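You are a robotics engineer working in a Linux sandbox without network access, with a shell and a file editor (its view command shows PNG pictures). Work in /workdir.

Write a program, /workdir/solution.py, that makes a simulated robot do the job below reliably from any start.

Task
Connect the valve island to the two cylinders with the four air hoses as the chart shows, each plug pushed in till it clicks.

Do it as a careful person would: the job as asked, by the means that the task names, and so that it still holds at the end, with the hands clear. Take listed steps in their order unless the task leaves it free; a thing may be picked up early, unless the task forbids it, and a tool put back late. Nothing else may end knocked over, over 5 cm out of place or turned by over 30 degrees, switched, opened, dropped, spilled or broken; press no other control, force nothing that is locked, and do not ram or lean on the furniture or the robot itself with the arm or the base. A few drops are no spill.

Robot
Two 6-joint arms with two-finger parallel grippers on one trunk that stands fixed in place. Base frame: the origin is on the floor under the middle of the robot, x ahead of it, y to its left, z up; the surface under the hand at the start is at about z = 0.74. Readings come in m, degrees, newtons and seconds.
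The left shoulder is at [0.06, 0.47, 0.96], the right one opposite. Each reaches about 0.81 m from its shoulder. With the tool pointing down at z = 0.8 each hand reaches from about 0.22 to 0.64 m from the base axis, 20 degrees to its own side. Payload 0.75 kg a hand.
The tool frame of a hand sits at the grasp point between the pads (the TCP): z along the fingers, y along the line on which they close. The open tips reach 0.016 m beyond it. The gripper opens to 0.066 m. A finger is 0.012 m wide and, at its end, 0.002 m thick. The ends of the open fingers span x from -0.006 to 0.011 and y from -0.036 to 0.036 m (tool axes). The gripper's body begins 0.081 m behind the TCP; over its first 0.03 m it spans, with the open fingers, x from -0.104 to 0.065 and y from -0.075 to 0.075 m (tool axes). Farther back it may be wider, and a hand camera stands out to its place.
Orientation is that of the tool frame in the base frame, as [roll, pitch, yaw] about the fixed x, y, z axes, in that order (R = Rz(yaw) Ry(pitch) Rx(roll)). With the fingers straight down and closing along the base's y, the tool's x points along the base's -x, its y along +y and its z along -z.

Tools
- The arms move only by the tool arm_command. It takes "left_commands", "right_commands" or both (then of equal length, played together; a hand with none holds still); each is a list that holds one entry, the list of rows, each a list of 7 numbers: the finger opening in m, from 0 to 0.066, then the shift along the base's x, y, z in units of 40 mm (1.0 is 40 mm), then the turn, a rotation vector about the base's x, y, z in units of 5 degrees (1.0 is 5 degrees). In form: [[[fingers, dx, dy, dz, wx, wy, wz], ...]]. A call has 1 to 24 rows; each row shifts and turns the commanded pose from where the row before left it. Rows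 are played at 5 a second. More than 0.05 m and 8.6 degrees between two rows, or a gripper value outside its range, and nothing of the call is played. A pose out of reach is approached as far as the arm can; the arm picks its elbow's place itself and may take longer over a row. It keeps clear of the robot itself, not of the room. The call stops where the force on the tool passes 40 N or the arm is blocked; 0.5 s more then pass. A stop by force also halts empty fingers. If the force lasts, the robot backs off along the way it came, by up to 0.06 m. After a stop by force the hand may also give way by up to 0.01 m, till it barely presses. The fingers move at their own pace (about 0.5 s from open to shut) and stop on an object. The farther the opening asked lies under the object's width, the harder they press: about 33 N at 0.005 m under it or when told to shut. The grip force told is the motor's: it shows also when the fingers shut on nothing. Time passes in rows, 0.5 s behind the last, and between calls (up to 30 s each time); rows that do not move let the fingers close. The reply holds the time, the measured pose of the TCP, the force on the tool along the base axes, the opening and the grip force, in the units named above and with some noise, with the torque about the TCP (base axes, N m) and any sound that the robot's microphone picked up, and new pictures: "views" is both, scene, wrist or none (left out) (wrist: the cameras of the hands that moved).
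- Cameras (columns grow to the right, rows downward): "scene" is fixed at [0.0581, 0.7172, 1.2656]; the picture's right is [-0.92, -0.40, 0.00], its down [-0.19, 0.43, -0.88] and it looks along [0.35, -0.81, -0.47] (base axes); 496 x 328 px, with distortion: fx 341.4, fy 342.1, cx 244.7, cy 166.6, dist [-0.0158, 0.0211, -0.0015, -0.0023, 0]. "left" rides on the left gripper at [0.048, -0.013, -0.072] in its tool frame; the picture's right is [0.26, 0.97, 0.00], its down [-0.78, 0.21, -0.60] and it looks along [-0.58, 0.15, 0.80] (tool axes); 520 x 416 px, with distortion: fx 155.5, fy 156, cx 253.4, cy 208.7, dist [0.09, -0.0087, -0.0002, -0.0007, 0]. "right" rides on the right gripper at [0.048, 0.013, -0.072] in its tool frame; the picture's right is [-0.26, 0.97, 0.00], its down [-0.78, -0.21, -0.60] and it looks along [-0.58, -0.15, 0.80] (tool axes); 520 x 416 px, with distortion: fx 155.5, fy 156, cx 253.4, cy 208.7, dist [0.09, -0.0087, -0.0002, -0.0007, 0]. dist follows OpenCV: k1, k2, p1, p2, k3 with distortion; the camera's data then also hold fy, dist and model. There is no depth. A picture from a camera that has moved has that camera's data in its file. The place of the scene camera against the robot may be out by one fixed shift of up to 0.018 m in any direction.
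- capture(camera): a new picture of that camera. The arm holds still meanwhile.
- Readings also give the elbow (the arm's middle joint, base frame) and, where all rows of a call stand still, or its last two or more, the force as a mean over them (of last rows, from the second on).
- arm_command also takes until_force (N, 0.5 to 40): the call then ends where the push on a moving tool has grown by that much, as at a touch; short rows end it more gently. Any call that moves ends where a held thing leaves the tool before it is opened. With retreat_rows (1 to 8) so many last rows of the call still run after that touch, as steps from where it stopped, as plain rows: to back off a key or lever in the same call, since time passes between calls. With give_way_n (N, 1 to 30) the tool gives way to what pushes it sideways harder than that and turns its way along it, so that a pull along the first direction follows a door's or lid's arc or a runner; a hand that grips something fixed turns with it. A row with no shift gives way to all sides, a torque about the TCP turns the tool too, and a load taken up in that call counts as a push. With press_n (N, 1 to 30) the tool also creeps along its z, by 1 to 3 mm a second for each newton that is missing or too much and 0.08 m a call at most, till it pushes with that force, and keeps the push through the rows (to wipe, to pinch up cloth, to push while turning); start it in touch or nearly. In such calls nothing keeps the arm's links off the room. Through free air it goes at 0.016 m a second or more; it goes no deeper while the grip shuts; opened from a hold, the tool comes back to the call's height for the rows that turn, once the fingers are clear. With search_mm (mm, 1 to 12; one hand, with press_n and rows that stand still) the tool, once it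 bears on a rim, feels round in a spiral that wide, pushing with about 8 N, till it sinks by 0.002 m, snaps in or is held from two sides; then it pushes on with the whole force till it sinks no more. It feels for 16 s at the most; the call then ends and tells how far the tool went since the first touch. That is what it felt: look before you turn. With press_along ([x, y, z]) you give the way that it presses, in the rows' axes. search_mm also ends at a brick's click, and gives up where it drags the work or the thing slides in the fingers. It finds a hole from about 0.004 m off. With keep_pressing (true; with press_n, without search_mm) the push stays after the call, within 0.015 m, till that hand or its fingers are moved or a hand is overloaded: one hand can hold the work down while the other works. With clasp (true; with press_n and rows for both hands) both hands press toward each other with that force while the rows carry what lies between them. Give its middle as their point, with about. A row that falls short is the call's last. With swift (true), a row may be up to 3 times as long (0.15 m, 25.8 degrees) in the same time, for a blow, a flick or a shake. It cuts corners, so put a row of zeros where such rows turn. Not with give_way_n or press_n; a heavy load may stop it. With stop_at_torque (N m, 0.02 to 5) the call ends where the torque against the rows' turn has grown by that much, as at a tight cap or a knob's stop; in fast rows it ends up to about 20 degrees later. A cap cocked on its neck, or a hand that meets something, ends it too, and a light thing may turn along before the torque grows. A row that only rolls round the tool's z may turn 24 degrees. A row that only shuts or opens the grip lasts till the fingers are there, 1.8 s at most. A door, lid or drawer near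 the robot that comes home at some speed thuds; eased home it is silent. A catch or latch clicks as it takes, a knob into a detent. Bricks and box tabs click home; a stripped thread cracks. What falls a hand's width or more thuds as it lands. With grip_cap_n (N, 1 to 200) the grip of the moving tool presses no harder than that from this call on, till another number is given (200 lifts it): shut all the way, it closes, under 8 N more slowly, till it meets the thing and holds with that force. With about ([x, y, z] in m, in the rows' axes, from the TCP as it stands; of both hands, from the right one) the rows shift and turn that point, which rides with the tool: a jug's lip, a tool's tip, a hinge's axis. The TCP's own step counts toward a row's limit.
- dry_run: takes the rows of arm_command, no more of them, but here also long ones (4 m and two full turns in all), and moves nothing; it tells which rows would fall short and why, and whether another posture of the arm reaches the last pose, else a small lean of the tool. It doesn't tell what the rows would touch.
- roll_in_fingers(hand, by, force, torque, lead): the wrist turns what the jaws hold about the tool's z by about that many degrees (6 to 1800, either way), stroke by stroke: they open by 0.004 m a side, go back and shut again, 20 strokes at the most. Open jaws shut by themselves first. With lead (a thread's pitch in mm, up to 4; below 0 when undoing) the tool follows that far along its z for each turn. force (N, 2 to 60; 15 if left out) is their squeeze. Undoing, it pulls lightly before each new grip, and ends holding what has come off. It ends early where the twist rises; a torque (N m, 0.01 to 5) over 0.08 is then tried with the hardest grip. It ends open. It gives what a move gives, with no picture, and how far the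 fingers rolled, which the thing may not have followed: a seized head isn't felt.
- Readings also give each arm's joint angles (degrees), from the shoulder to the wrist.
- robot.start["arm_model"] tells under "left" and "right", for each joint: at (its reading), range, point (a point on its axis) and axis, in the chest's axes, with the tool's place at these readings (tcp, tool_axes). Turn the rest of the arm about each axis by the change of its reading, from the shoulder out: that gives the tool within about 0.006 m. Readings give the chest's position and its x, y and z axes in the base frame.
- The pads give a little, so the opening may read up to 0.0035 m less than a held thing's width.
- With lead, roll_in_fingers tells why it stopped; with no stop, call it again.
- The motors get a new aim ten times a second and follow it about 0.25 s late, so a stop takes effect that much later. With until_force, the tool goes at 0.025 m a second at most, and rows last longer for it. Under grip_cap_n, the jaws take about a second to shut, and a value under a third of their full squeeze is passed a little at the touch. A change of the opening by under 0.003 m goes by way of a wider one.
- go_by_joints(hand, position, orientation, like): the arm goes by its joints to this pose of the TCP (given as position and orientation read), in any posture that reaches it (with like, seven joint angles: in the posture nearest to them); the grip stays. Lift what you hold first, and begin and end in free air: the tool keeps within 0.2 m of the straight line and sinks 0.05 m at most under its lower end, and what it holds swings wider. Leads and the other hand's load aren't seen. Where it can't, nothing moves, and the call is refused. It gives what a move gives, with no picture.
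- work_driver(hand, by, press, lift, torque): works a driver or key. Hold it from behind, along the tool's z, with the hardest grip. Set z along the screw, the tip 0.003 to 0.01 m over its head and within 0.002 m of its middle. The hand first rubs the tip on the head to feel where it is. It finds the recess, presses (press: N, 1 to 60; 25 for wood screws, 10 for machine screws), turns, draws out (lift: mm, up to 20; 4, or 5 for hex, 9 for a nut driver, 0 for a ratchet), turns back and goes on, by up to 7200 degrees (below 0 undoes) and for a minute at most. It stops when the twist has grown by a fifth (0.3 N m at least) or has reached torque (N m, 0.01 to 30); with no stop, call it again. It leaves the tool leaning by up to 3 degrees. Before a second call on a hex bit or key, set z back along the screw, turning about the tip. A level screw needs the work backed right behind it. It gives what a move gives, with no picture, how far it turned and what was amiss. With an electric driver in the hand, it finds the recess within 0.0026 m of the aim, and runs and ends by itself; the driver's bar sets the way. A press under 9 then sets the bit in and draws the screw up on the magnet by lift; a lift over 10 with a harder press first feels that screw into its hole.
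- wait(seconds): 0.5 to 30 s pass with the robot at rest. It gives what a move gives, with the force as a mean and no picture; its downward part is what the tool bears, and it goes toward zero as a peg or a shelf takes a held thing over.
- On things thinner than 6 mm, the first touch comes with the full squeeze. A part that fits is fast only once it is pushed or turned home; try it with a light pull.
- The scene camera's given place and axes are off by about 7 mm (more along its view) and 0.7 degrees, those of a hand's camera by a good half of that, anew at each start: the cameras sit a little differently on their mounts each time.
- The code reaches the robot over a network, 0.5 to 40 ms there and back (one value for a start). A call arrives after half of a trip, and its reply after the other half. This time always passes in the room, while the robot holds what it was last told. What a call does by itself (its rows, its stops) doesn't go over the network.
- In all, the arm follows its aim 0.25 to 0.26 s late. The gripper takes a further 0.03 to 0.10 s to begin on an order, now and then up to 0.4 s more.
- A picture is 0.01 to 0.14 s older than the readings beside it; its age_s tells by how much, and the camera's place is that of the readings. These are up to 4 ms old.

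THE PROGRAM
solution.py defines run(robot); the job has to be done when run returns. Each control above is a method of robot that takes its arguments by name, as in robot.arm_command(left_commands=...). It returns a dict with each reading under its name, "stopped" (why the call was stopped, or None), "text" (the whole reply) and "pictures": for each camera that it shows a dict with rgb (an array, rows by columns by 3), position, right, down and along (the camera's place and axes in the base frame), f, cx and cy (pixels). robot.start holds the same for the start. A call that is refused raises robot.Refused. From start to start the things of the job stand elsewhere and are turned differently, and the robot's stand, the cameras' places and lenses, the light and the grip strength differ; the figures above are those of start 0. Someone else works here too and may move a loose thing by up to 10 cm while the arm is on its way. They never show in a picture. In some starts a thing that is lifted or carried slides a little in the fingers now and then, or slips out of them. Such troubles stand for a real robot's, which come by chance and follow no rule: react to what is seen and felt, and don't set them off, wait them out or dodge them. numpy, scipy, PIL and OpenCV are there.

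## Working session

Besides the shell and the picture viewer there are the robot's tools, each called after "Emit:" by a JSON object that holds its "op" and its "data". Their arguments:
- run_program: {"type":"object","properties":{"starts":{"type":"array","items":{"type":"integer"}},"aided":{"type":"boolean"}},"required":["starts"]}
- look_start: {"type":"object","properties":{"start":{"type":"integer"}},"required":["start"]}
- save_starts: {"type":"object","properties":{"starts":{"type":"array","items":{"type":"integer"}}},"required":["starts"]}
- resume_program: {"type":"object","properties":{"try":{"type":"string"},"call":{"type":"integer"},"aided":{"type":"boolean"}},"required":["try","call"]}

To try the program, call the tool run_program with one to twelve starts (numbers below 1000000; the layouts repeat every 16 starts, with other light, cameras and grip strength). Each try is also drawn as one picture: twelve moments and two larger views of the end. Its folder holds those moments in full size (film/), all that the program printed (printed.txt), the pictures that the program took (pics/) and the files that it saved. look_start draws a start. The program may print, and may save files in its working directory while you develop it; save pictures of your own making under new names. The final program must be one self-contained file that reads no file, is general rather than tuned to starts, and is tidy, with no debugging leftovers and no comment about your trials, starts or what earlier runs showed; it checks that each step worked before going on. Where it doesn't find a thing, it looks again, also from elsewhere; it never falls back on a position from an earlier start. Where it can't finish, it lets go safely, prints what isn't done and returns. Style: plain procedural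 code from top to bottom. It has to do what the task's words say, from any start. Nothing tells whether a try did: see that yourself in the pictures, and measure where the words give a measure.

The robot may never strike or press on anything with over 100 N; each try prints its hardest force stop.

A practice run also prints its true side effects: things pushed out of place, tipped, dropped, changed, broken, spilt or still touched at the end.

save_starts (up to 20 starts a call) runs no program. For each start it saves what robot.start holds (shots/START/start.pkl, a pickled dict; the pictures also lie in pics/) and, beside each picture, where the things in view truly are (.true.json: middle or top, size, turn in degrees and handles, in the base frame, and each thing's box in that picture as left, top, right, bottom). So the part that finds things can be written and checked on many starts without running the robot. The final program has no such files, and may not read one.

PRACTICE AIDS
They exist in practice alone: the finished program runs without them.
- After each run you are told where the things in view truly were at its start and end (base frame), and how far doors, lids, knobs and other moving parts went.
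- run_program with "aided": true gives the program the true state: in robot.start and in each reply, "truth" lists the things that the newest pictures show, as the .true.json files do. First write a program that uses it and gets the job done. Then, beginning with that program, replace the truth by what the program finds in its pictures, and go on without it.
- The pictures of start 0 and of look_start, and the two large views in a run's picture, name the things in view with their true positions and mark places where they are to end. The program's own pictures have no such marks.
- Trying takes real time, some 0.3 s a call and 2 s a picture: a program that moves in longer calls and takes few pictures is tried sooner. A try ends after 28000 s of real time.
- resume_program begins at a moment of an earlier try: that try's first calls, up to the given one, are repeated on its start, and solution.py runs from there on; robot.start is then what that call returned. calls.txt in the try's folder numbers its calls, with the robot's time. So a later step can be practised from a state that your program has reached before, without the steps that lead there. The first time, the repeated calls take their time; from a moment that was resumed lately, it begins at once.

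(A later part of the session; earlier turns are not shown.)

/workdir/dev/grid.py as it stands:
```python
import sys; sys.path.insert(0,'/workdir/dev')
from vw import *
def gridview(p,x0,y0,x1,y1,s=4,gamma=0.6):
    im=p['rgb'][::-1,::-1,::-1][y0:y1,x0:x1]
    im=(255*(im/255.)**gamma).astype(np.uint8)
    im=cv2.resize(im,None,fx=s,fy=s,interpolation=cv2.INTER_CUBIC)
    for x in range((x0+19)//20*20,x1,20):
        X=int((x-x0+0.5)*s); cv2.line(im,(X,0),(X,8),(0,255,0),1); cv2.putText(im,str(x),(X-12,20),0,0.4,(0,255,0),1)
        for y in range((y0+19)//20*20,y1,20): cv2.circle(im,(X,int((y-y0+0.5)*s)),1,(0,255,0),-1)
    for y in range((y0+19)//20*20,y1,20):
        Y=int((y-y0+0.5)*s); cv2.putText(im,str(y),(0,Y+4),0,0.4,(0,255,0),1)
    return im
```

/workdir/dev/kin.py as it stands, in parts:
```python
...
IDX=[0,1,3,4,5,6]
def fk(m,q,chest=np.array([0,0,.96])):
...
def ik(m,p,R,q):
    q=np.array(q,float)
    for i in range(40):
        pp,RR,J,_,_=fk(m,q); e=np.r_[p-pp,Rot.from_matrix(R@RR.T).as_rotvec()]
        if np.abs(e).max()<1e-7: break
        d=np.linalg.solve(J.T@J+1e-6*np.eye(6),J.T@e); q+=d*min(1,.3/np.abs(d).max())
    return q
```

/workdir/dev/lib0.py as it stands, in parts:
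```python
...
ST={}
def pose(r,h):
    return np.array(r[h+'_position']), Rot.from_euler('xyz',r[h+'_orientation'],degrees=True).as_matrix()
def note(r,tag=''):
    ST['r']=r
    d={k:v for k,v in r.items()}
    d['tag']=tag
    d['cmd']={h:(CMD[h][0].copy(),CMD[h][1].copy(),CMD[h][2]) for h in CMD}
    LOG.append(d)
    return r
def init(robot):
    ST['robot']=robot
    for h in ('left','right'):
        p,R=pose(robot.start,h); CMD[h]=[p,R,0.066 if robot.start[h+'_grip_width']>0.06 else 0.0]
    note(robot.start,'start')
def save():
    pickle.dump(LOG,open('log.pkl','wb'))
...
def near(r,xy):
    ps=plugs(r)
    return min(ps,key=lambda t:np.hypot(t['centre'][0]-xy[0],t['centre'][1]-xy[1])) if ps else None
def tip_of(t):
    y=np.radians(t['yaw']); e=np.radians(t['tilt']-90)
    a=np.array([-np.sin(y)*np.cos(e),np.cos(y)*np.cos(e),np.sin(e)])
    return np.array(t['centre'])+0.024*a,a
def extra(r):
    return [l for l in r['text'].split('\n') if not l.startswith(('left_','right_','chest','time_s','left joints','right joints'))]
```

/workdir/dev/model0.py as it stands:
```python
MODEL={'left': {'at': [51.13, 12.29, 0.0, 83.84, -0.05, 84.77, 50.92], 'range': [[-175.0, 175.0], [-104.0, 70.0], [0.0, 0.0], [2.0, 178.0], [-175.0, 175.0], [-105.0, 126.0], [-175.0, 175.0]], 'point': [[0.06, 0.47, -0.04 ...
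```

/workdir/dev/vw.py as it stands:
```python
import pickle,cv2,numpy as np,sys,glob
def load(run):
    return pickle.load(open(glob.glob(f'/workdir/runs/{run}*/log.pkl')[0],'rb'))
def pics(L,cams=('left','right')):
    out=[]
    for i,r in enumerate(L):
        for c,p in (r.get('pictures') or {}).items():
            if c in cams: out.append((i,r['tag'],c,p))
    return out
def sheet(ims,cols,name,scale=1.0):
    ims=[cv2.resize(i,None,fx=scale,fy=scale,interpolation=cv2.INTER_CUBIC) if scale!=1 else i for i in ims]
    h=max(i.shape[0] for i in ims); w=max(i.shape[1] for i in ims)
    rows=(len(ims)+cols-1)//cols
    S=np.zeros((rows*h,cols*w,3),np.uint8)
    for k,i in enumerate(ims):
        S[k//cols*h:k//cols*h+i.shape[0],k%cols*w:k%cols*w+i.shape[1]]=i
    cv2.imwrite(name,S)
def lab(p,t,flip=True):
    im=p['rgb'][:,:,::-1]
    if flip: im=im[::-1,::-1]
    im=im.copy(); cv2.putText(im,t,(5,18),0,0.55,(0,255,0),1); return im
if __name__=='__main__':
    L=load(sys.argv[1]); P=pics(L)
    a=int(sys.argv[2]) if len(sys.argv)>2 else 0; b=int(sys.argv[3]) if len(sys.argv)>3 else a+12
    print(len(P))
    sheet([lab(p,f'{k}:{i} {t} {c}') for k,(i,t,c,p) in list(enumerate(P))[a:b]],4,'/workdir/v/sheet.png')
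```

```bash
cd /workdir; head -c 700 runs/009_start0/printed.txt; python3 -c "
import sys; sys.path.insert(0,'dev')
from grid import *
L=load('009'); P=pics(L); n=len(P)
cv2.imwrite('v/b.png',np.hstack([gridview(P[k][3],220,140,320,280,4) for k in (2,4,7,n-5,n-1)]))
"
```

```text
   want [ 0.25 -1.46  0.4  -0.64  0.69  2.39] got [ 0.23 -1.06  0.27 -0.4   0.39  2.43] miss [-0.1  0.8 -2.7]
tip [ 0.445  -0.17    0.7794] -90.0 91 e [ 16.  -10.    8.6]
   want [-2.42 -0.5  -1.26  1.3   0.88 -3.97] got [-2.36 -0.31 -1.52  1.54  1.39 -4.03] miss [-0.6 -0.1 -0.8]
tip [ 0.461  -0.181   0.7874] -90.0 91 e [0.  1.  0.6]
   want [ 0.08 -0.14  0.21 -0.28 -0.47  0.23] got [ 0.09 -0.14  0.16 -0.76 -0.52  0.71] miss [1.1 0.  0.5]
tip [ 0.462  -0.179   0.7888] -90.0 92 e [-1.  -1.  -0.8]
   want [-0.12 -0.05  0.21  0.43 -0.09 -0.51] got [ 0.02 -0.09  0.23  0.75 -0.19 -1.04] miss [-1.   1.5  0.1]
tip [ 0.46   -0.1786  0.7874] -89.0 91 e [ 1.  -1.4  0.6]
   want [-0.12 -0.04 -0.04 -0.2
```

View /workdir/v/b.png

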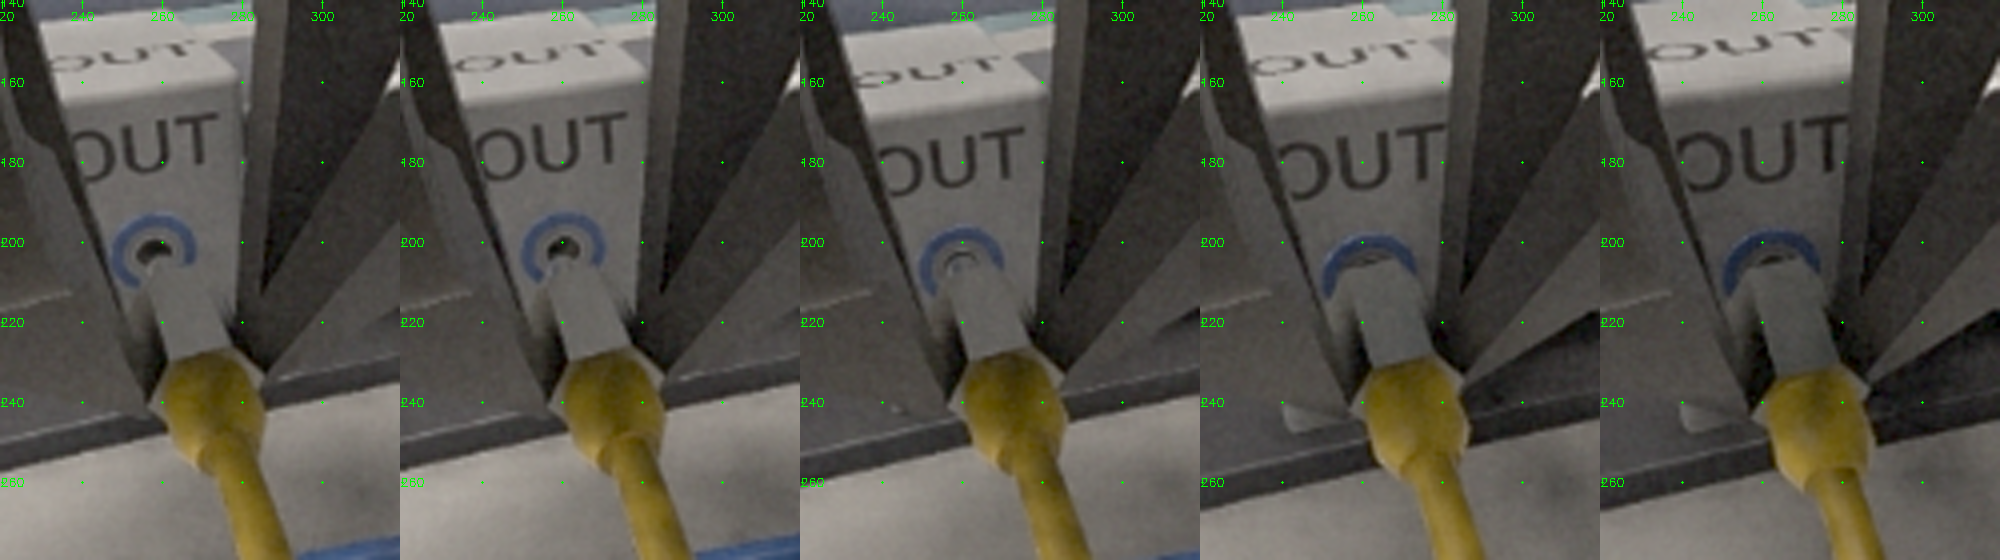

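```bash
cd /workdir; cat > dev/stiff2.py <<'EOF'
import sys; sys.path.insert(0,'/workdir/dev')
from vw import *; from kin import *
from scipy.optimize import least_squares
np.set_printoptions(suppress=True,linewidth=220,precision=2)
M=pickle.load(open('/workdir/shots/0/start.pkl','rb'))['arm_model']
D=[]
for g,(run,h,a) in enumerate((('006','left',2),('008','left',2),('009','right',2),('007_start0','left',2),('007_start0','right',2),('003','left',1),('003','right',1))):
  L=load(run)
  for r in L[a:]:
    if h+'_position' not in r or r['stopped']: continue
    q0=np.radians(np.array(r[h+'_joint angles'])[IDX]); p=np.array(r[h+'_position']); R=Rot.from_euler('xyz',r[h+'_orientation'],degrees=True).as_matrix()
    J=fk(M[h],q0)[2]
    q=ik(M[h],p,R,q0); qc=ik(M[h],*r['cmd'][h][:2],q0)
    D.append((g,J,qc-q,np.array(r.get(h+'_mean force',r[h+'_contact_force'])),np.array(r[h+'_moment'])))
D=[d for d in D if d[0]<5]
for hyp in (1,2,3):
    def res(x):
        K=x[:6]; c=x[6:].reshape(-1,6); o=[]
        for g,J,lag,F,Mo in D:
            tau=-K*(lag-c[g])
            if hyp==1: f=np.linalg.solve(J.T,tau)[:3]
            elif hyp==2: f=np.linalg.pinv(J[:3].T)@tau
            else: f=np.linalg.solve(J[:3,:3].T,tau[:3])
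            o+=list(f-F)
        return np.r_[o,c.ravel()*50]
    s=least_squares(res,np.r_[[80.]*6,np.zeros(30)],x_scale=np.r_[[80.]*6,np.ones(30)*.01])
    print(hyp,s.x[:6],np.sqrt(np.mean(s.fun**2))); print(np.degrees(s.x[6:].reshape(-1,6)))
for g,J,lag,F,Mo in D:
    if g==2: print(np.degrees(lag),F,Mo,-J.T@np.r_[F,Mo])
EOF
python3 dev/stiff2.py
```

```text
1 [ 87.   116.44 156.81  15.02  -5.53 -17.52] 1.7233554789400507
[[-0.16 -0.94 -0.91 -0.16 -0.08 -0.22]
 [-0.24 -1.05 -0.88 -0.02 -0.08  0.03]
 [ 0.15 -1.31 -0.07 -0.28 -0.05 -0.39]
 [-0.13 -0.09 -0.12  0.08 -0.02  0.03]
 [-0.24  0.34 -0.16 -0.18  0.1  -0.18]]
2 [  52.89  114.18  282.56   59.93  207.53 6265.45] 1.379682311315675
[[ 0.12 -0.89 -0.19  0.05 -0.38 -0.01]
 [-0.13  0.   -0.61 -0.03  0.81  0.  ]
 [ 0.71  0.31 -0.46  0.06  0.94 -0.01]
 [ 0.2   0.14 -0.32 -0.32 -0.43  0.01]
 [ 1.32  1.46 -0.97  0.6   1.4  -0.03]]
3 [  61.42  120.58  206.42 -397.03 1308.77 -595.81] 1.8225495344773261
[[ 0.06 -0.14 -0.57 -0.   -0.   -0.  ]
 [-0.26  0.05 -0.38  0.   -0.    0.  ]
 [ 0.09 -0.3   0.38 -0.   -0.    0.  ]
 [ 0.01 -0.14 -0.12 -0.    0.   -0.  ]
 [ 0.16  0.45 -0.06  0.    0.    0.  ]]
[ 0.16 -1.69 -0.26 -0.84 -0.52  0.57] [-0.5 -1.4 -5.2] [ 0.11 -0.11  0.11] [ 0.27 -2.48 -1.74 -0.08 -0.26  0.06]
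[ 0.32 -1.62  0.45 -0.66 -0.71  0.2 ] [ 6.1  5.3 -2.9] [-0.07  0.12 -0.1 ] [-0.16 -0.18  2.27  0.11  1.24 -0.07]
[ 0.03 -1.58  0.42 -0.88 -0.63  0.73] [ 5.8  6.8 -3.8] [-0.18  0.05 -0.05] [-0.84 -0.48  2.34  0.09  1.41  0.01]
[ 0.   -1.53  0.09 -0.91 -0.12  0.52] [ 5.7  6.5 -4. ] [-0.08  0.11 -0.09] [-0.73 -0.58  2.21 -0.02  1.38 -0.06]
[-0.    0.01 -0.46 -0.6  -0.47  0.47] [-4.9 -3.9  1.6] [ 0.05 -0.11  0.06] [ 0.02 -0.17 -1.93 -0.13 -0.97  0.04]
[ 0.3  -1.55 -0.42 -0.51 -0.48  0.5 ] [ 3.5  2.4 -4.7] [-0.13  0.13 -0.13] [ 0.22 -1.7   0.21 -0.05  0.38 -0.08]
[ 0.03 -0.19 -0.27 -0.81 -0.46  0.49] [-5.13 -5.21  1.27] [ 0.09 -0.11  0.09] [ 0.42 -0.46 -2.39 -0.09 -1.19  0.05]
[-0.03 -1.88 -0.2  -1.09 -0.77  0.59] [-0.79  0.79 -5.94] [-0.14  0.18 -0.1 ] [-0.42 -3.02 -1.84 -0.41 -0.35 -0.04]
[ 0.13 -0.14 -0.46 -0.86 -0.35  0.64] [-5.47 -4.08  2.31] [-0.07  0.14 -0.12] [ 0.13 -0.17 -2.19 -0.32 -1.3  -0.09]
[-0.09 -0.11 -0.49 -0.91 -0.35  0.44] [-8.11 -5.6   2.66] [ 0.12 -0.08  0.05] [-0.21 -0.2  -2.97 -0.35 -1.49  0.  ]
[-0.29 -0.05 -0.63 -0.54 -0.46 -0.03] [-9.37 -6.8   3.76] [ 0.09 -0.12  0.02] [-0.07  0.05 -3.35 -0.35 -1.8  -0.01]
[-0.35 -0.07 -0.64 -0.73 -0.63  0.07] [-11.64  -8.22   5.05] [ 0.06 -0.17 -0.01] [-0.13  0.24 -4.02 -0.42 -2.24 -0.03]
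[-0.35 -0.13 -0.52 -0.71 -0.98  0.15] [-10.69  -7.65   3.49] [ 0.04 -0.15  0.05] [-0.12 -0.34 -4.02 -0.36 -2.11  0.03]
[-0.44 -0.06 -0.59 -0.92 -1.16  0.05] [-12.99  -8.37   5.38] [ 0.06 -0.14 -0.03] [-0.41  0.21 -4.35 -0.54 -2.42 -0.05]
[-0.53 -0.11 -0.75 -1.17 -1.11 -0.03] [-13.93  -8.57   5.82] [ 0.13  0.   -0.18] [-0.44  0.21 -4.62 -0.81 -2.6  -0.21]
[-0.69 -0.13 -0.85 -1.23 -1.23 -0.2 ] [-17.45 -10.41   6.7 ] [ 0.08 -0.08 -0.05] [-0.85  0.01 -5.86 -0.86 -3.2  -0.08]
[-0.77 -0.08 -0.99 -1.13 -1.32 -0.  ] [-18.58 -11.76   7.16] [ 0.06 -0.12 -0.09] [-0.61 -0.06 -6.41 -0.86 -3.55 -0.11]
[-0.91  0.03 -1.28 -1.59 -1.3  -0.04] [-19.43 -11.78   7.41] [ 0.09 -0.11 -0.03] [-0.91 -0.03 -6.58 -0.91 -3.61 -0.06]
[-1.04 -0.04 -1.31 -1.61 -1.52 -0.17] [-22.5  -12.69   9.03] [ 0.05 -0.1  -0.11] [-1.33  0.21 -7.31 -1.13 -4.1  -0.12]
[-1.16 -0.08 -1.4  -1.71 -1.62 -0.23] [-24.54 -14.42  10.84] [ 0.04 -0.05 -0.13] [-1.22  0.57 -7.91 -1.19 -4.61 -0.14]
[-1.29  0.   -1.56 -1.82 -1.77 -0.28] [-25.94 -14.96  10.57] [ 0.06 -0.06 -0.16] [-1.36  0.2  -8.52 -1.32 -4.87 -0.17]
[-1.27 -0.04 -1.6  -1.91 -1.75 -0.21] [-26.15 -15.49  10.36] [ 0.08  0.   -0.11] [-1.26 -0.02 -8.79 -1.31 -4.99 -0.13]
```

```bash
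cd /workdir; ls; ls dev runs; cat dev/lib0.py; cat dev/kin.py; cat dev/fine.py
```

```text
dev
pics
runs
shots
solution.py
start0
v
dev:
ba0.pkl
ba0.py
ba1.py
e1.py
e2.py
e3.py
e4.py
fine.py
fing.py
geo.py
grid.py
hyst.py
kin.py
lib0.py
model0.py
stiff.py
stiff2.py
vw.py

runs:
002_start9
003_start0
004_start0
005_start0
006_start0
007_start0
007_start5
008_start0
009_start0
import numpy as np, cv2, pickle, time
from scipy.spatial.transform import Rotation as Rot
LOG=[]
CMD={}
ST={}
def pose(r,h):
    return np.array(r[h+'_position']), Rot.from_euler('xyz',r[h+'_orientation'],degrees=True).as_matrix()
def note(r,tag=''):
    ST['r']=r
    d={k:v for k,v in r.items()}
    d['tag']=tag
    d['cmd']={h:(CMD[h][0].copy(),CMD[h][1].copy(),CMD[h][2]) for h in CMD}
    LOG.append(d)
    return r
def init(robot):
    ST['robot']=robot
    for h in ('left','right'):
        p,R=pose(robot.start,h); CMD[h]=[p,R,0.066 if robot.start[h+'_grip_width']>0.06 else 0.0]
    note(robot.start,'start')
def save():
    pickle.dump(LOG,open('log.pkl','wb'))
DOWN=np.diag([-1.,1,-1])
def Rx(a): return Rot.from_euler('x',a,degrees=True).as_matrix()
def Ry(a): return Rot.from_euler('y',a,degrees=True).as_matrix()
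def Rz(a): return Rot.from_euler('z',a,degrees=True).as_matrix()
def ori(yaw=0,tilt=0,roll=0):
    return Rz(yaw)@Rx(roll)@Ry(-tilt)@DOWN
def move(goals,step=0.03,turn=7,still=2,tag='',**kw):
    robot=ST['robot']
    n=1; D={}
    for h,(p,R,g) in goals.items():
        p=CMD[h][0] if p is None else np.array(p,float); R=CMD[h][1] if R is None else R; g=CMD[h][2] if g is None else g
        dp=p-CMD[h][0]; w=np.degrees(Rot.from_matrix(R@CMD[h][1].T).as_rotvec())
        n=max(n,int(np.ceil(np.linalg.norm(dp)/step)),int(np.ceil(np.linalg.norm(w)/turn)))
        D[h]=(dp,w,g); CMD[h]=[p,R,g]
    rows={h:[[g]+list(dp/n/0.04)+list(w/n/5)]*n+[[g,0,0,0,0,0,0]]*still for h,(dp,w,g) in D.items()}
    for i in range(0,n+still,24):
        r=robot.arm_command(**{h+'_commands':[[[float(x) for x in row] for row in rows[h][i:i+24]]] for h in rows},**kw)
        if r['stopped']: break
    note(r,tag)
    for h in goals:
        p,R=pose(r,h)
        if not ST.get('quiet'): print(tag,h,'t',r['time_s'],'cmd',np.round(CMD[h][0],4),'err mm',np.round((p-CMD[h][0])*1000,1),'rot',np.round(np.degrees(Rot.from_matrix(R@CMD[h][1].T).as_rotvec()),1),'F',r[h+'_contact_force'],'w',r[h+'_grip_width'],'q',r[h+'_joint angles'],r['stopped'] or '')
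    return r
def cap(c,tag=''):
    r=ST['robot'].capture(camera=c)
    return note(r,tag)
def sync(h):
    p,R=pose(ST['r'],h); CMD[h][0]=p; CMD[h][1]=R
def plugs(r):
    return [t for t in r.get('truth',[]) if t['name']=='hose plug']
def near(r,xy):
    ps=plugs(r)
    return min(ps,key=lambda t:np.hypot(t['centre'][0]-xy[0],t['centre'][1]-xy[1])) if ps else None
def tip_of(t):
    y=np.radians(t['yaw']); e=np.radians(t['tilt']-90)
    a=np.array([-np.sin(y)*np.cos(e),np.cos(y)*np.cos(e),np.sin(e)])
    return np.array(t['centre'])+0.024*a,a
def extra(r):
    return [l for l in r['text'].split('\n') if not l.startswith(('left_','right_','chest','time_s','left joints','right joints'))]
import numpy as np
from scipy.spatial.transform import Rotation as Rot
IDX=[0,1,3,4,5,6]
def fk(m,q,chest=np.array([0,0,.96])):
    R=np.eye(3); t=np.zeros(3); ax=[]; pt=[]
    for j,k in enumerate(IDX):
        a=np.array(m['axis'][k]); a=a/np.linalg.norm(a); p=np.array(m['point'][k])
        ax.append(R@a); pt.append(R@p+t)
        Q=Rot.from_rotvec(a*(q[j]-np.radians(m['at'][k]))).as_matrix()
        t=t+R@(p-Q@p); R=R@Q
    tcp=R@np.array(m['tcp'])+t
    T=np.array(m['tool_axes']).T; u,_,v=np.linalg.svd(T); T=u@v
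    J=np.array([np.r_[np.cross(a,tcp-p),a] for a,p in zip(ax,pt)]).T
    return tcp+chest,R@T,J,np.array(pt)+chest,np.array(ax)
def ik(m,p,R,q):
    q=np.array(q,float)
    for i in range(40):
        pp,RR,J,_,_=fk(m,q); e=np.r_[p-pp,Rot.from_matrix(R@RR.T).as_rotvec()]
        if np.abs(e).max()<1e-7: break
        d=np.linalg.solve(J.T@J+1e-6*np.eye(6),J.T@e); q+=d*min(1,.3/np.abs(d).max())
    return q
BAND=np.radians([0.08,0.84,0.33,0.15,0.12,0.05])
FS={}
def qnow(h):
    r=ST['r']; return ik(ST['M'][h],*pose(r,h),np.radians(np.array(r[h+'_joint angles'])[IDX]))
def qcmd(h):
    return ik(ST['M'][h],CMD[h][0],CMD[h][1],qnow(h))
def fine(h,p,R,tag='fine',extra_q=0,learn=True,**kw):
    m=ST['M'][h]; q=qnow(h); qc=qcmd(h); lag=qc-q
    c=FS.setdefault(h,lag.copy())
    c[:]=np.clip(c,lag-BAND*1.2,lag+BAND*1.2) if learn else c
    qd=ik(m,p,R,q); d=qd-q
    s=np.where(np.abs(d)>np.radians(0.04),np.sign(d),0)
    new=np.where(s!=0,qd+c+s*BAND,qc)+extra_q
    pc,Rc,_,_,_=fk(m,new)
    r=move({h:(pc,Rc,None)},tag=tag,**kw)
    q2=qnow(h); lag=new-q2; dq=q2-q
    if learn:
        mv=np.abs(dq)>np.radians(0.12)
        c[mv]+=np.where(np.abs(dq)>np.radians(1),1,0.6)[mv]*(lag-np.sign(dq)*BAND-c)[mv]
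    pp,RR=pose(r,h)
    print('   want',np.degrees(d).round(2),'got',np.degrees(dq).round(2),'miss',np.round((pp-p)*1000,1))
    return r
```

```bash
cd /workdir; cat dev/geo.py dev/vw.py dev/grid.py; cat dev/e2.py dev/e3.py dev/e4.py; cat runs/004_start0/calls.txt | cut -c1-200
```

```text
import numpy as np, cv2
from scipy.spatial.transform import Rotation as Rot
def camRT(p):
    R=np.array([p['right'],p['down'],p['along']]).T
    u,_,v=np.linalg.svd(R)
    return u@v, np.array(p['position'],float)
def Kof(p): return np.array([[p['f'],0,p['cx']],[0,p['fy'],p['cy']],[0,0,1.]])
def projc(p,X):
    X=np.asarray(X,float)
    x=X[...,0]/X[...,2]; y=X[...,1]/X[...,2]
    k1,k2,p1,p2,k3=p['dist']; r2=x*x+y*y
    g=1+k1*r2+k2*r2*r2+k3*r2**3
    xd=x*g+2*p1*x*y+p2*(r2+2*x*x); yd=y*g+p1*(r2+2*y*y)+2*p2*x*y
    return np.stack([p['f']*xd+p['cx'],p['fy']*yd+p['cy']],-1)
def proj(p,X,R=None,t=None):
    if R is None: R,t=camRT(p)
    return projc(p,(np.asarray(X,float)-t)@R)
def rays(p,uv):
    uv=np.asarray(uv,float).reshape(-1,1,2)
    n=cv2.undistortPointsIter(uv,Kof(p),np.array(p['dist'],float),None,None,(3,50,1e-9)).reshape(-1,2)
    return np.c_[n,np.ones(len(n))]
import pickle,cv2,numpy as np,sys,glob
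def load(run):
    return pickle.load(open(glob.glob(f'/workdir/runs/{run}*/log.pkl')[0],'rb'))
def pics(L,cams=('left','right')):
    out=[]
    for i,r in enumerate(L):
        for c,p in (r.get('pictures') or {}).items():
            if c in cams: out.append((i,r['tag'],c,p))
    return out
def sheet(ims,cols,name,scale=1.0):
    ims=[cv2.resize(i,None,fx=scale,fy=scale,interpolation=cv2.INTER_CUBIC) if scale!=1 else i for i in ims]
    h=max(i.shape[0] for i in ims); w=max(i.shape[1] for i in ims)
    rows=(len(ims)+cols-1)//cols
    S=np.zeros((rows*h,cols*w,3),np.uint8)
    for k,i in enumerate(ims):
        S[k//cols*h:k//cols*h+i.shape[0],k%cols*w:k%cols*w+i.shape[1]]=i
    cv2.imwrite(name,S)
def lab(p,t,flip=True):
    im=p['rgb'][:,:,::-1]
    if flip: im=im[::-1,::-1]
    im=im.copy(); cv2.putText(im,t,(5,18),0,0.55,(0,255,0),1); return im
if __name__=='__main__':
    L=load(sys.argv[1]); P=pics(L)
    a=int(sys.argv[2]) if len(sys.argv)>2 else 0; b=int(sys.argv[3]) if len(sys.argv)>3 else a+12
    print(len(P))
    sheet([lab(p,f'{k}:{i} {t} {c}') for k,(i,t,c,p) in list(enumerate(P))[a:b]],4,'/workdir/v/sheet.png')
import sys; sys.path.insert(0,'/workdir/dev')
from vw import *
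def gridview(p,x0,y0,x1,y1,s=4,gamma=0.6):
    im=p['rgb'][::-1,::-1,::-1][y0:y1,x0:x1]
    im=(255*(im/255.)**gamma).astype(np.uint8)
    im=cv2.resize(im,None,fx=s,fy=s,interpolation=cv2.INTER_CUBIC)
    for x in range((x0+19)//20*20,x1,20):
        X=int((x-x0+0.5)*s); cv2.line(im,(X,0),(X,8),(0,255,0),1); cv2.putText(im,str(x),(X-12,20),0,0.4,(0,255,0),1)
        for y in range((y0+19)//20*20,y1,20): cv2.circle(im,(X,int((y-y0+0.5)*s)),1,(0,255,0),-1)
    for y in range((y0+19)//20*20,y1,20):
        Y=int((y-y0+0.5)*s); cv2.putText(im,str(y),(0,Y+4),0,0.4,(0,255,0),1)
    return im
def run(robot):
    init(robot)
    try:
        for h,xy,yaw,tilt in (('left',(0.324,0.318),110,0),('right',(0.26,-0.285),-87,20)):
            R=ori(yaw,tilt)
            move({h:([xy[0],xy[1],0.85],R,0.04)},tag='above')
            move({h:([xy[0],xy[1],0.78],R,0.04)},tag='above',views='wrist')
            r=move({h:([xy[0],xy[1],0.73],R,0.04)},step=0.003,tag='touch',until_force=5,views='wrist'); print(r['text'])
            sync(h)
            r=move({h:(None,None,None)},tag='still')
            r=move({h:(None,None,0.0)},tag='shut',still=4,views='wrist'); print(near(r,xy), r[h+'_gripper_force'])
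            r=move({h:([xy[0],xy[1],0.80],None,0.0)},tag='lift',views='both'); print(near(r,xy))
        r=move({'left':([0.38,0.25,0.80],ori(0,0),0.0)},tag='turn',views='both'); print(near(r,(0.38,0.25)))
        r=move({'left':([0.43,0.175,0.785],ori(0,0),0.0)},tag='front',views='both'); print(near(r,(0.43,0.175)))
        r=move({'right':([0.38,-0.25,0.80],ori(0,20),0.0)},tag='turn',views='both'); print(near(r,(0.38,-0.25)))
        r=move({'right':([0.42,-0.175,0.785],ori(0,20),0.0)},tag='front',views='both'); print(near(r,(0.42,-0.175)))
    finally:
        save()
def run(robot):
    init(robot); ST['quiet']=1
    ST['M']=MODEL
    h='right'
    try:
        CMD[h]=[np.array([0.42,-0.175,0.785]),ori(0,20),0.0]
        port=np.array([0.465,-0.180,0.788])
        R=ori(-2,20)
        r=fine(h,pose(ST['r'],h)[0]+[0,0,0.01],R,tag='level',views='wrist')
        for i in range(6):
            t=near(r,pose(r,h)[0]); tip,a=tip_of(t); e=port-[0.004,0,0]-tip
            print('tip',np.round(tip,4),t['yaw'],t['tilt'],'e',np.round(e*1000,1))
            if np.abs(e[1:]).max()<0.0008 and abs(e[0])<0.002: break
            r=fine(h,pose(r,h)[0]+e,R,views='wrist',still=0)
        p0=pose(r,h)[0]
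        for i in range(16):
            r=fine(h,p0+[0.002*(i+1),0,0],R,step=0.002,tag='push',views='wrist',learn=i<2)
            t=near(r,pose(r,h)[0]); tip,a=tip_of(t)
            print('tip',np.round((tip-port)*1000,1),t['yaw'],t['tilt'],r.get(h+'_mean force'),extra(r))
            if np.linalg.norm(r[h+'_contact_force'])>32: break
    finally:
        save()
def run(robot):
    init(robot)
    M=robot.start['arm_model']
    try:
        for h in CMD: CMD[h][1]=DOWN.copy()
        r=move({'left':([0.41,0.12,0.83],ori(0,20),0.016),'right':([0.41,-0.30,0.83],ori(0,20),0.016)},tag='go')
        q0={h:ik(M[h],CMD[h][0],CMD[h][1],np.radians(np.array(r[h+'_joint angles'])[IDX])) for h in CMD}
        seq=list(np.arange(0,2.01,.25))+list(np.arange(1.75,-2.01,-.25))+list(np.arange(-1.75,2.01,.25))+[0,2,-2,2,-2,0,0,0]
        sg=np.array([1,1,1,1,-1,1.])
        for s in seq:
            goals={}
            for h in CMD:
                p,R,_,_,_=fk(M[h],q0[h]+np.radians(s*sg)); goals[h]=(p,R,None)
            t0=time.time()
            r=move(goals,still=0,step=0.045,turn=8,tag='s%.2f'%s)
        print('real',time.time()-t0)
    finally:
        save()
1 4.1 s arm_command
2 5.7 s arm_command
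3 8.7 s arm_command
4 9.8 s arm_command
5 11.6 s arm_command
6 12.9 s arm_command
7 16.4 s arm_command
8 17.9 s arm_command
9 20.9 s arm_command
10 22.0 s arm_command
11 23.7 s arm_command
12 25.0 s arm_command
13 29.2 s arm_command
14 30.9 s arm_command
15 34.5 s arm_command
16 36.0 s arm_command
```

View /workdir/runs/004_start0/film.png

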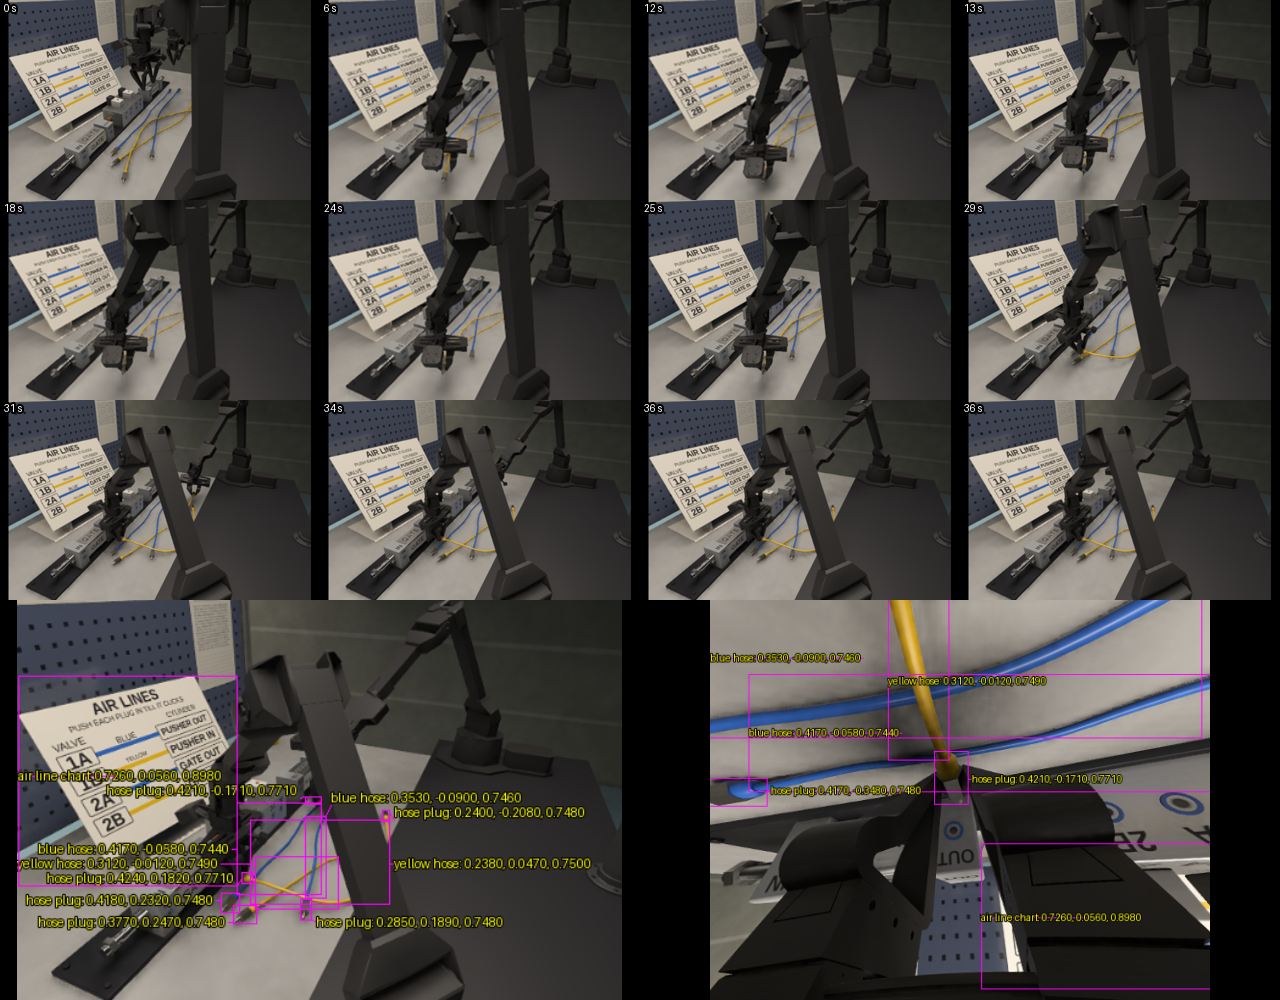

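```bash
cd /workdir; python3 dev/vw.py 004 0 16; cat runs/009_start0/printed.txt | cut -c1-220 | tail -50; cat dev/model0.py | head -c 600
```

```text
14
   want [ 0.25 -1.46  0.4  -0.64  0.69  2.39] got [ 0.23 -1.06  0.27 -0.4   0.39  2.43] miss [-0.1  0.8 -2.7]
tip [ 0.445  -0.17    0.7794] -90.0 91 e [ 16.  -10.    8.6]
   want [-2.42 -0.5  -1.26  1.3   0.88 -3.97] got [-2.36 -0.31 -1.52  1.54  1.39 -4.03] miss [-0.6 -0.1 -0.8]
tip [ 0.461  -0.181   0.7874] -90.0 91 e [0.  1.  0.6]
   want [ 0.08 -0.14  0.21 -0.28 -0.47  0.23] got [ 0.09 -0.14  0.16 -0.76 -0.52  0.71] miss [1.1 0.  0.5]
tip [ 0.462  -0.179   0.7888] -90.0 92 e [-1.  -1.  -0.8]
   want [-0.12 -0.05  0.21  0.43 -0.09 -0.51] got [ 0.02 -0.09  0.23  0.75 -0.19 -1.04] miss [-1.   1.5  0.1]
tip [ 0.46   -0.1786  0.7874] -89.0 91 e [ 1.  -1.4  0.6]
   want [-0.12 -0.04 -0.04 -0.26  0.2   0.45] got [-0.08 -0.13  0.33 -0.4  -0.1   0.77] miss [-1.2 -0.5 -0.8]
tip [ 0.46   -0.181   0.7874] -90.0 91 e [1.  1.  0.6]
   want [ 0.03  0.14 -0.42  0.12  0.32 -0.23] got [ 0.01  0.25 -0.4   0.06  0.65 -0.17] miss [-0.6 -1.5 -1.1]
tip [ 0.461  -0.182   0.7864] -90.0 91 e [0.  2.  1.6]
   want [ 0.13 -0.19  0.    0.07 -0.24  0.02] got [-0.   -0.27 -0.04 -0.06 -0.34 -0.03] miss [ 1.4 -0.3  1. ]
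   want [-0.22  0.27 -0.57  0.48  0.39 -0.67] got [-0.12  0.56 -0.75  0.75  0.57 -0.69] miss [-0.9  0.6 -1.8]
tip [-2.   1.  -0.6] -90.0 91 [-5.13, -5.21, 1.27] []
   want [-0.28 -0.09 -0.21 -0.11 -0.07 -0.33] got [-0.2   0.04 -0.35 -0.02  0.07 -0.43] miss [-0.3  0.6 -0.5]
tip [1.  1.  1.4] -90.0 91 [-0.79, 0.79, -5.94] []
   want [-0.26  0.07 -0.24  0.07 -0.03 -0.25] got [-0.39  0.14 -0.03  0.23 -0.42 -0.34] miss [-0.2 -0.6 -1.4]
tip [3.  0.  0.4] -90.0 91 [-5.47, -4.08, 2.31] []
   want [-0.05  0.14 -0.6  -0.    0.51 -0.25] got [ 0.03  0.18 -0.37  0.05  0.47 -0.15] miss [-1.7 -0.4 -1.4]
tip [3.  0.  0.4] -90.0 91 [-8.11, -5.6, 2.66] []
   want [-0.27  0.17 -0.63  0.11  0.16 -0.45] got [ 0.02  0.15 -0.26 -0.05  0.22  0.13] miss [-3.1 -0.1 -1.5]
tip [4.  0.  0.4] -90.0 91 [-9.37, -6.8, 3.76] []
   want [-0.47  0.23 -0.77  0.31  0.05 -0.92] got [-0.12  0.22 -0.38  0.35  0.29 -0.43] miss [-4.1 -0.1 -1.9]
tip [ 5.   0.  -0.6] -90.0 91 [-11.64, -8.22, 5.05] []
   want [-0.53  0.22 -0.78  0.12 -0.12 -0.82] got [-0.17  0.27 -0.51  0.13  0.23 -0.42] miss [-3.8  0.  -1.9]
tip [ 7.   0.  -0.2] -90.0 92 [-10.69, -7.65, 3.49] []
   want [-0.53  0.16 -0.67  0.15 -0.23 -0.74] got [-0.09  0.14 -0.33  0.37  0.3  -0.25] miss [-5.1  0.1 -1.9]
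tip [ 8.   0.  -0.2] -90.0 92 [-12.99, -8.37, 5.38] []
   want [-0.61  0.23 -0.74 -0.07 -0.41 -0.83] got [-0.08  0.26 -0.25  0.11  0.07 -0.25] miss [-6.3  0.1 -3. ]
tip [8.  0.  0.3] -90.0 93 [-13.93, -8.57, 5.82] []
   want [-0.71  0.18 -0.9  -0.02 -0.35 -0.91] got [-0.02  0.23 -0.3   0.05  0.25 -0.17] miss [-7.7  0.2 -3.7]
tip [8.9 0.  0.1] -90.0 95 [-17.45, -10.41, 6.7] []
   want [-0.86  0.15 -1.    0.09 -0.47 -1.08] got [-0.09  0.16 -0.27  0.52  0.22 -0.53] miss [-9.5  0.4 -4.2]
tip [8.9 0.  0.5] -90.0 96 [-18.58, -11.76, 7.16] []
   want [-0.95  0.21 -1.15 -0.27 -0.56 -0.89] got [-0.04  0.1  -0.12  0.31  0.11 -0.3 ] miss [-11.6   0.5  -4.7]
tip [ 8.8  0.  -0.1] -90.0 97 [-19.43, -11.78, 7.41] []
   want [-1.08  0.32 -1.44 -0.43 -0.54 -0.92] got [-0.04  0.29 -0.39  0.18  0.35 -0.2 ] miss [-13.    0.6  -5.6]
tip [ 8.8 -0.4  0.3] -91.0 98 [-22.5, -12.69, 9.03] []
   want [-1.21  0.25 -1.47 -0.46 -0.75 -1.05] got [-0.05  0.26 -0.32  0.25  0.23 -0.26] miss [-14.5   0.8  -6.5]
tip [ 8.6 -0.4  0.2] -91.0 100 [-24.54, -14.42, 10.84] []
   want [-1.33  0.21 -1.56 -0.55 -0.85 -1.11] got [-0.03  0.13 -0.26  0.27  0.29 -0.28] miss [-16.3   0.9  -6.7]
tip [ 8.6 -0.4  0.2] -91.0 100 [-25.94, -14.96, 10.57] []
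   want [-1.46  0.3  -1.73 -0.67 -1.01 -1.16] got [-0.19  0.26 -0.39  0.24  0.11 -0.4 ] miss [-16.6   0.8  -7.3]
tip [ 8.6 -0.4  0.2] -91.0 100 [-26.15, -15.49, 10.36] []
MODEL={'left': {'at': [51.13, 12.29, 0.0, 83.84, -0.05, 84.77, 50.92], 'range': [[-175.0, 175.0], [-104.0, 70.0], [0.0, 0.0], [2.0, 178.0], [-175.0, 175.0], [-105.0, 126.0], [-175.0, 175.0]], 'point': [[0.06, 0.47, -0.048], [0.06, 0.47, 0.0], [0.06, 0.47, 0.0], [0.1366, 0.375, 0.2805], [0.2613, 0.2202, 0.2591], [0.3237, 0.1427, 0.2484], [0.3228, 0.1441, 0.1437]], 'axis': [[0.0, 0.0, -1.0], [0.7786, 0.6275, 0.0], [0.0, 0.0, 0.0], [0.7786, 0.6275, 0.0], [-0.6239, 0.7742, 0.1067], [0.7787, 0.6274, 0.0008], [0.0092, -0.0126, 0.9999]], 'slides': [False, False, False, False, False, False, False], 't
```

```bash
cd /workdir; cat runs/009_start0/calls.txt | sed -n 14,30p; cat > dev/e5.py <<'E'
def run(robot):
    init(robot); ST['quiet']=1
    ST['M']=MODEL
    h='right'
    port=np.array([0.465,-0.180,0.788])
    def rep(r):
        ST['r']=r
        t=near(r,pose(r,h)[0]); tip,a=tip_of(t)
        print('t',r['time_s'],'tip',np.round((tip-port)*1000,1),t['yaw'],t['tilt'],'tcp',r[h+'_position'],r[h+'_orientation'],r.get(h+'_contact_force'),r['stopped'],extra(r))
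    try:
        rep(robot.start)
        for f in (10,15,20,25,30,30):
            r=robot.arm_command(right_commands=[[[0,0,0,0,0,0,0]]*10],press_n=f,press_along=[1,0,0],views='wrist',keep_pressing=True); note(r,'press%d'%f); rep(r)
    finally:
        save()
E
cat dev/lib0.py dev/kin.py dev/model0.py dev/fine.py dev/e5.py > solution.py
```

```text
14 30.9 s arm_command
15 34.5 s arm_command
16 36.0 s arm_command
17 37.1 s arm_command
18 37.9 s arm_command
19 38.6 s arm_command
20 39.3 s arm_command
21 40.0 s arm_command
22 40.8 s arm_command
23 41.5 s arm_command
24 44.0 s arm_command
25 46.8 s arm_command
26 49.3 s arm_command
27 50.6 s arm_command
28 51.8 s arm_command
29 53.1 s arm_command
30 54.4 s arm_command
```

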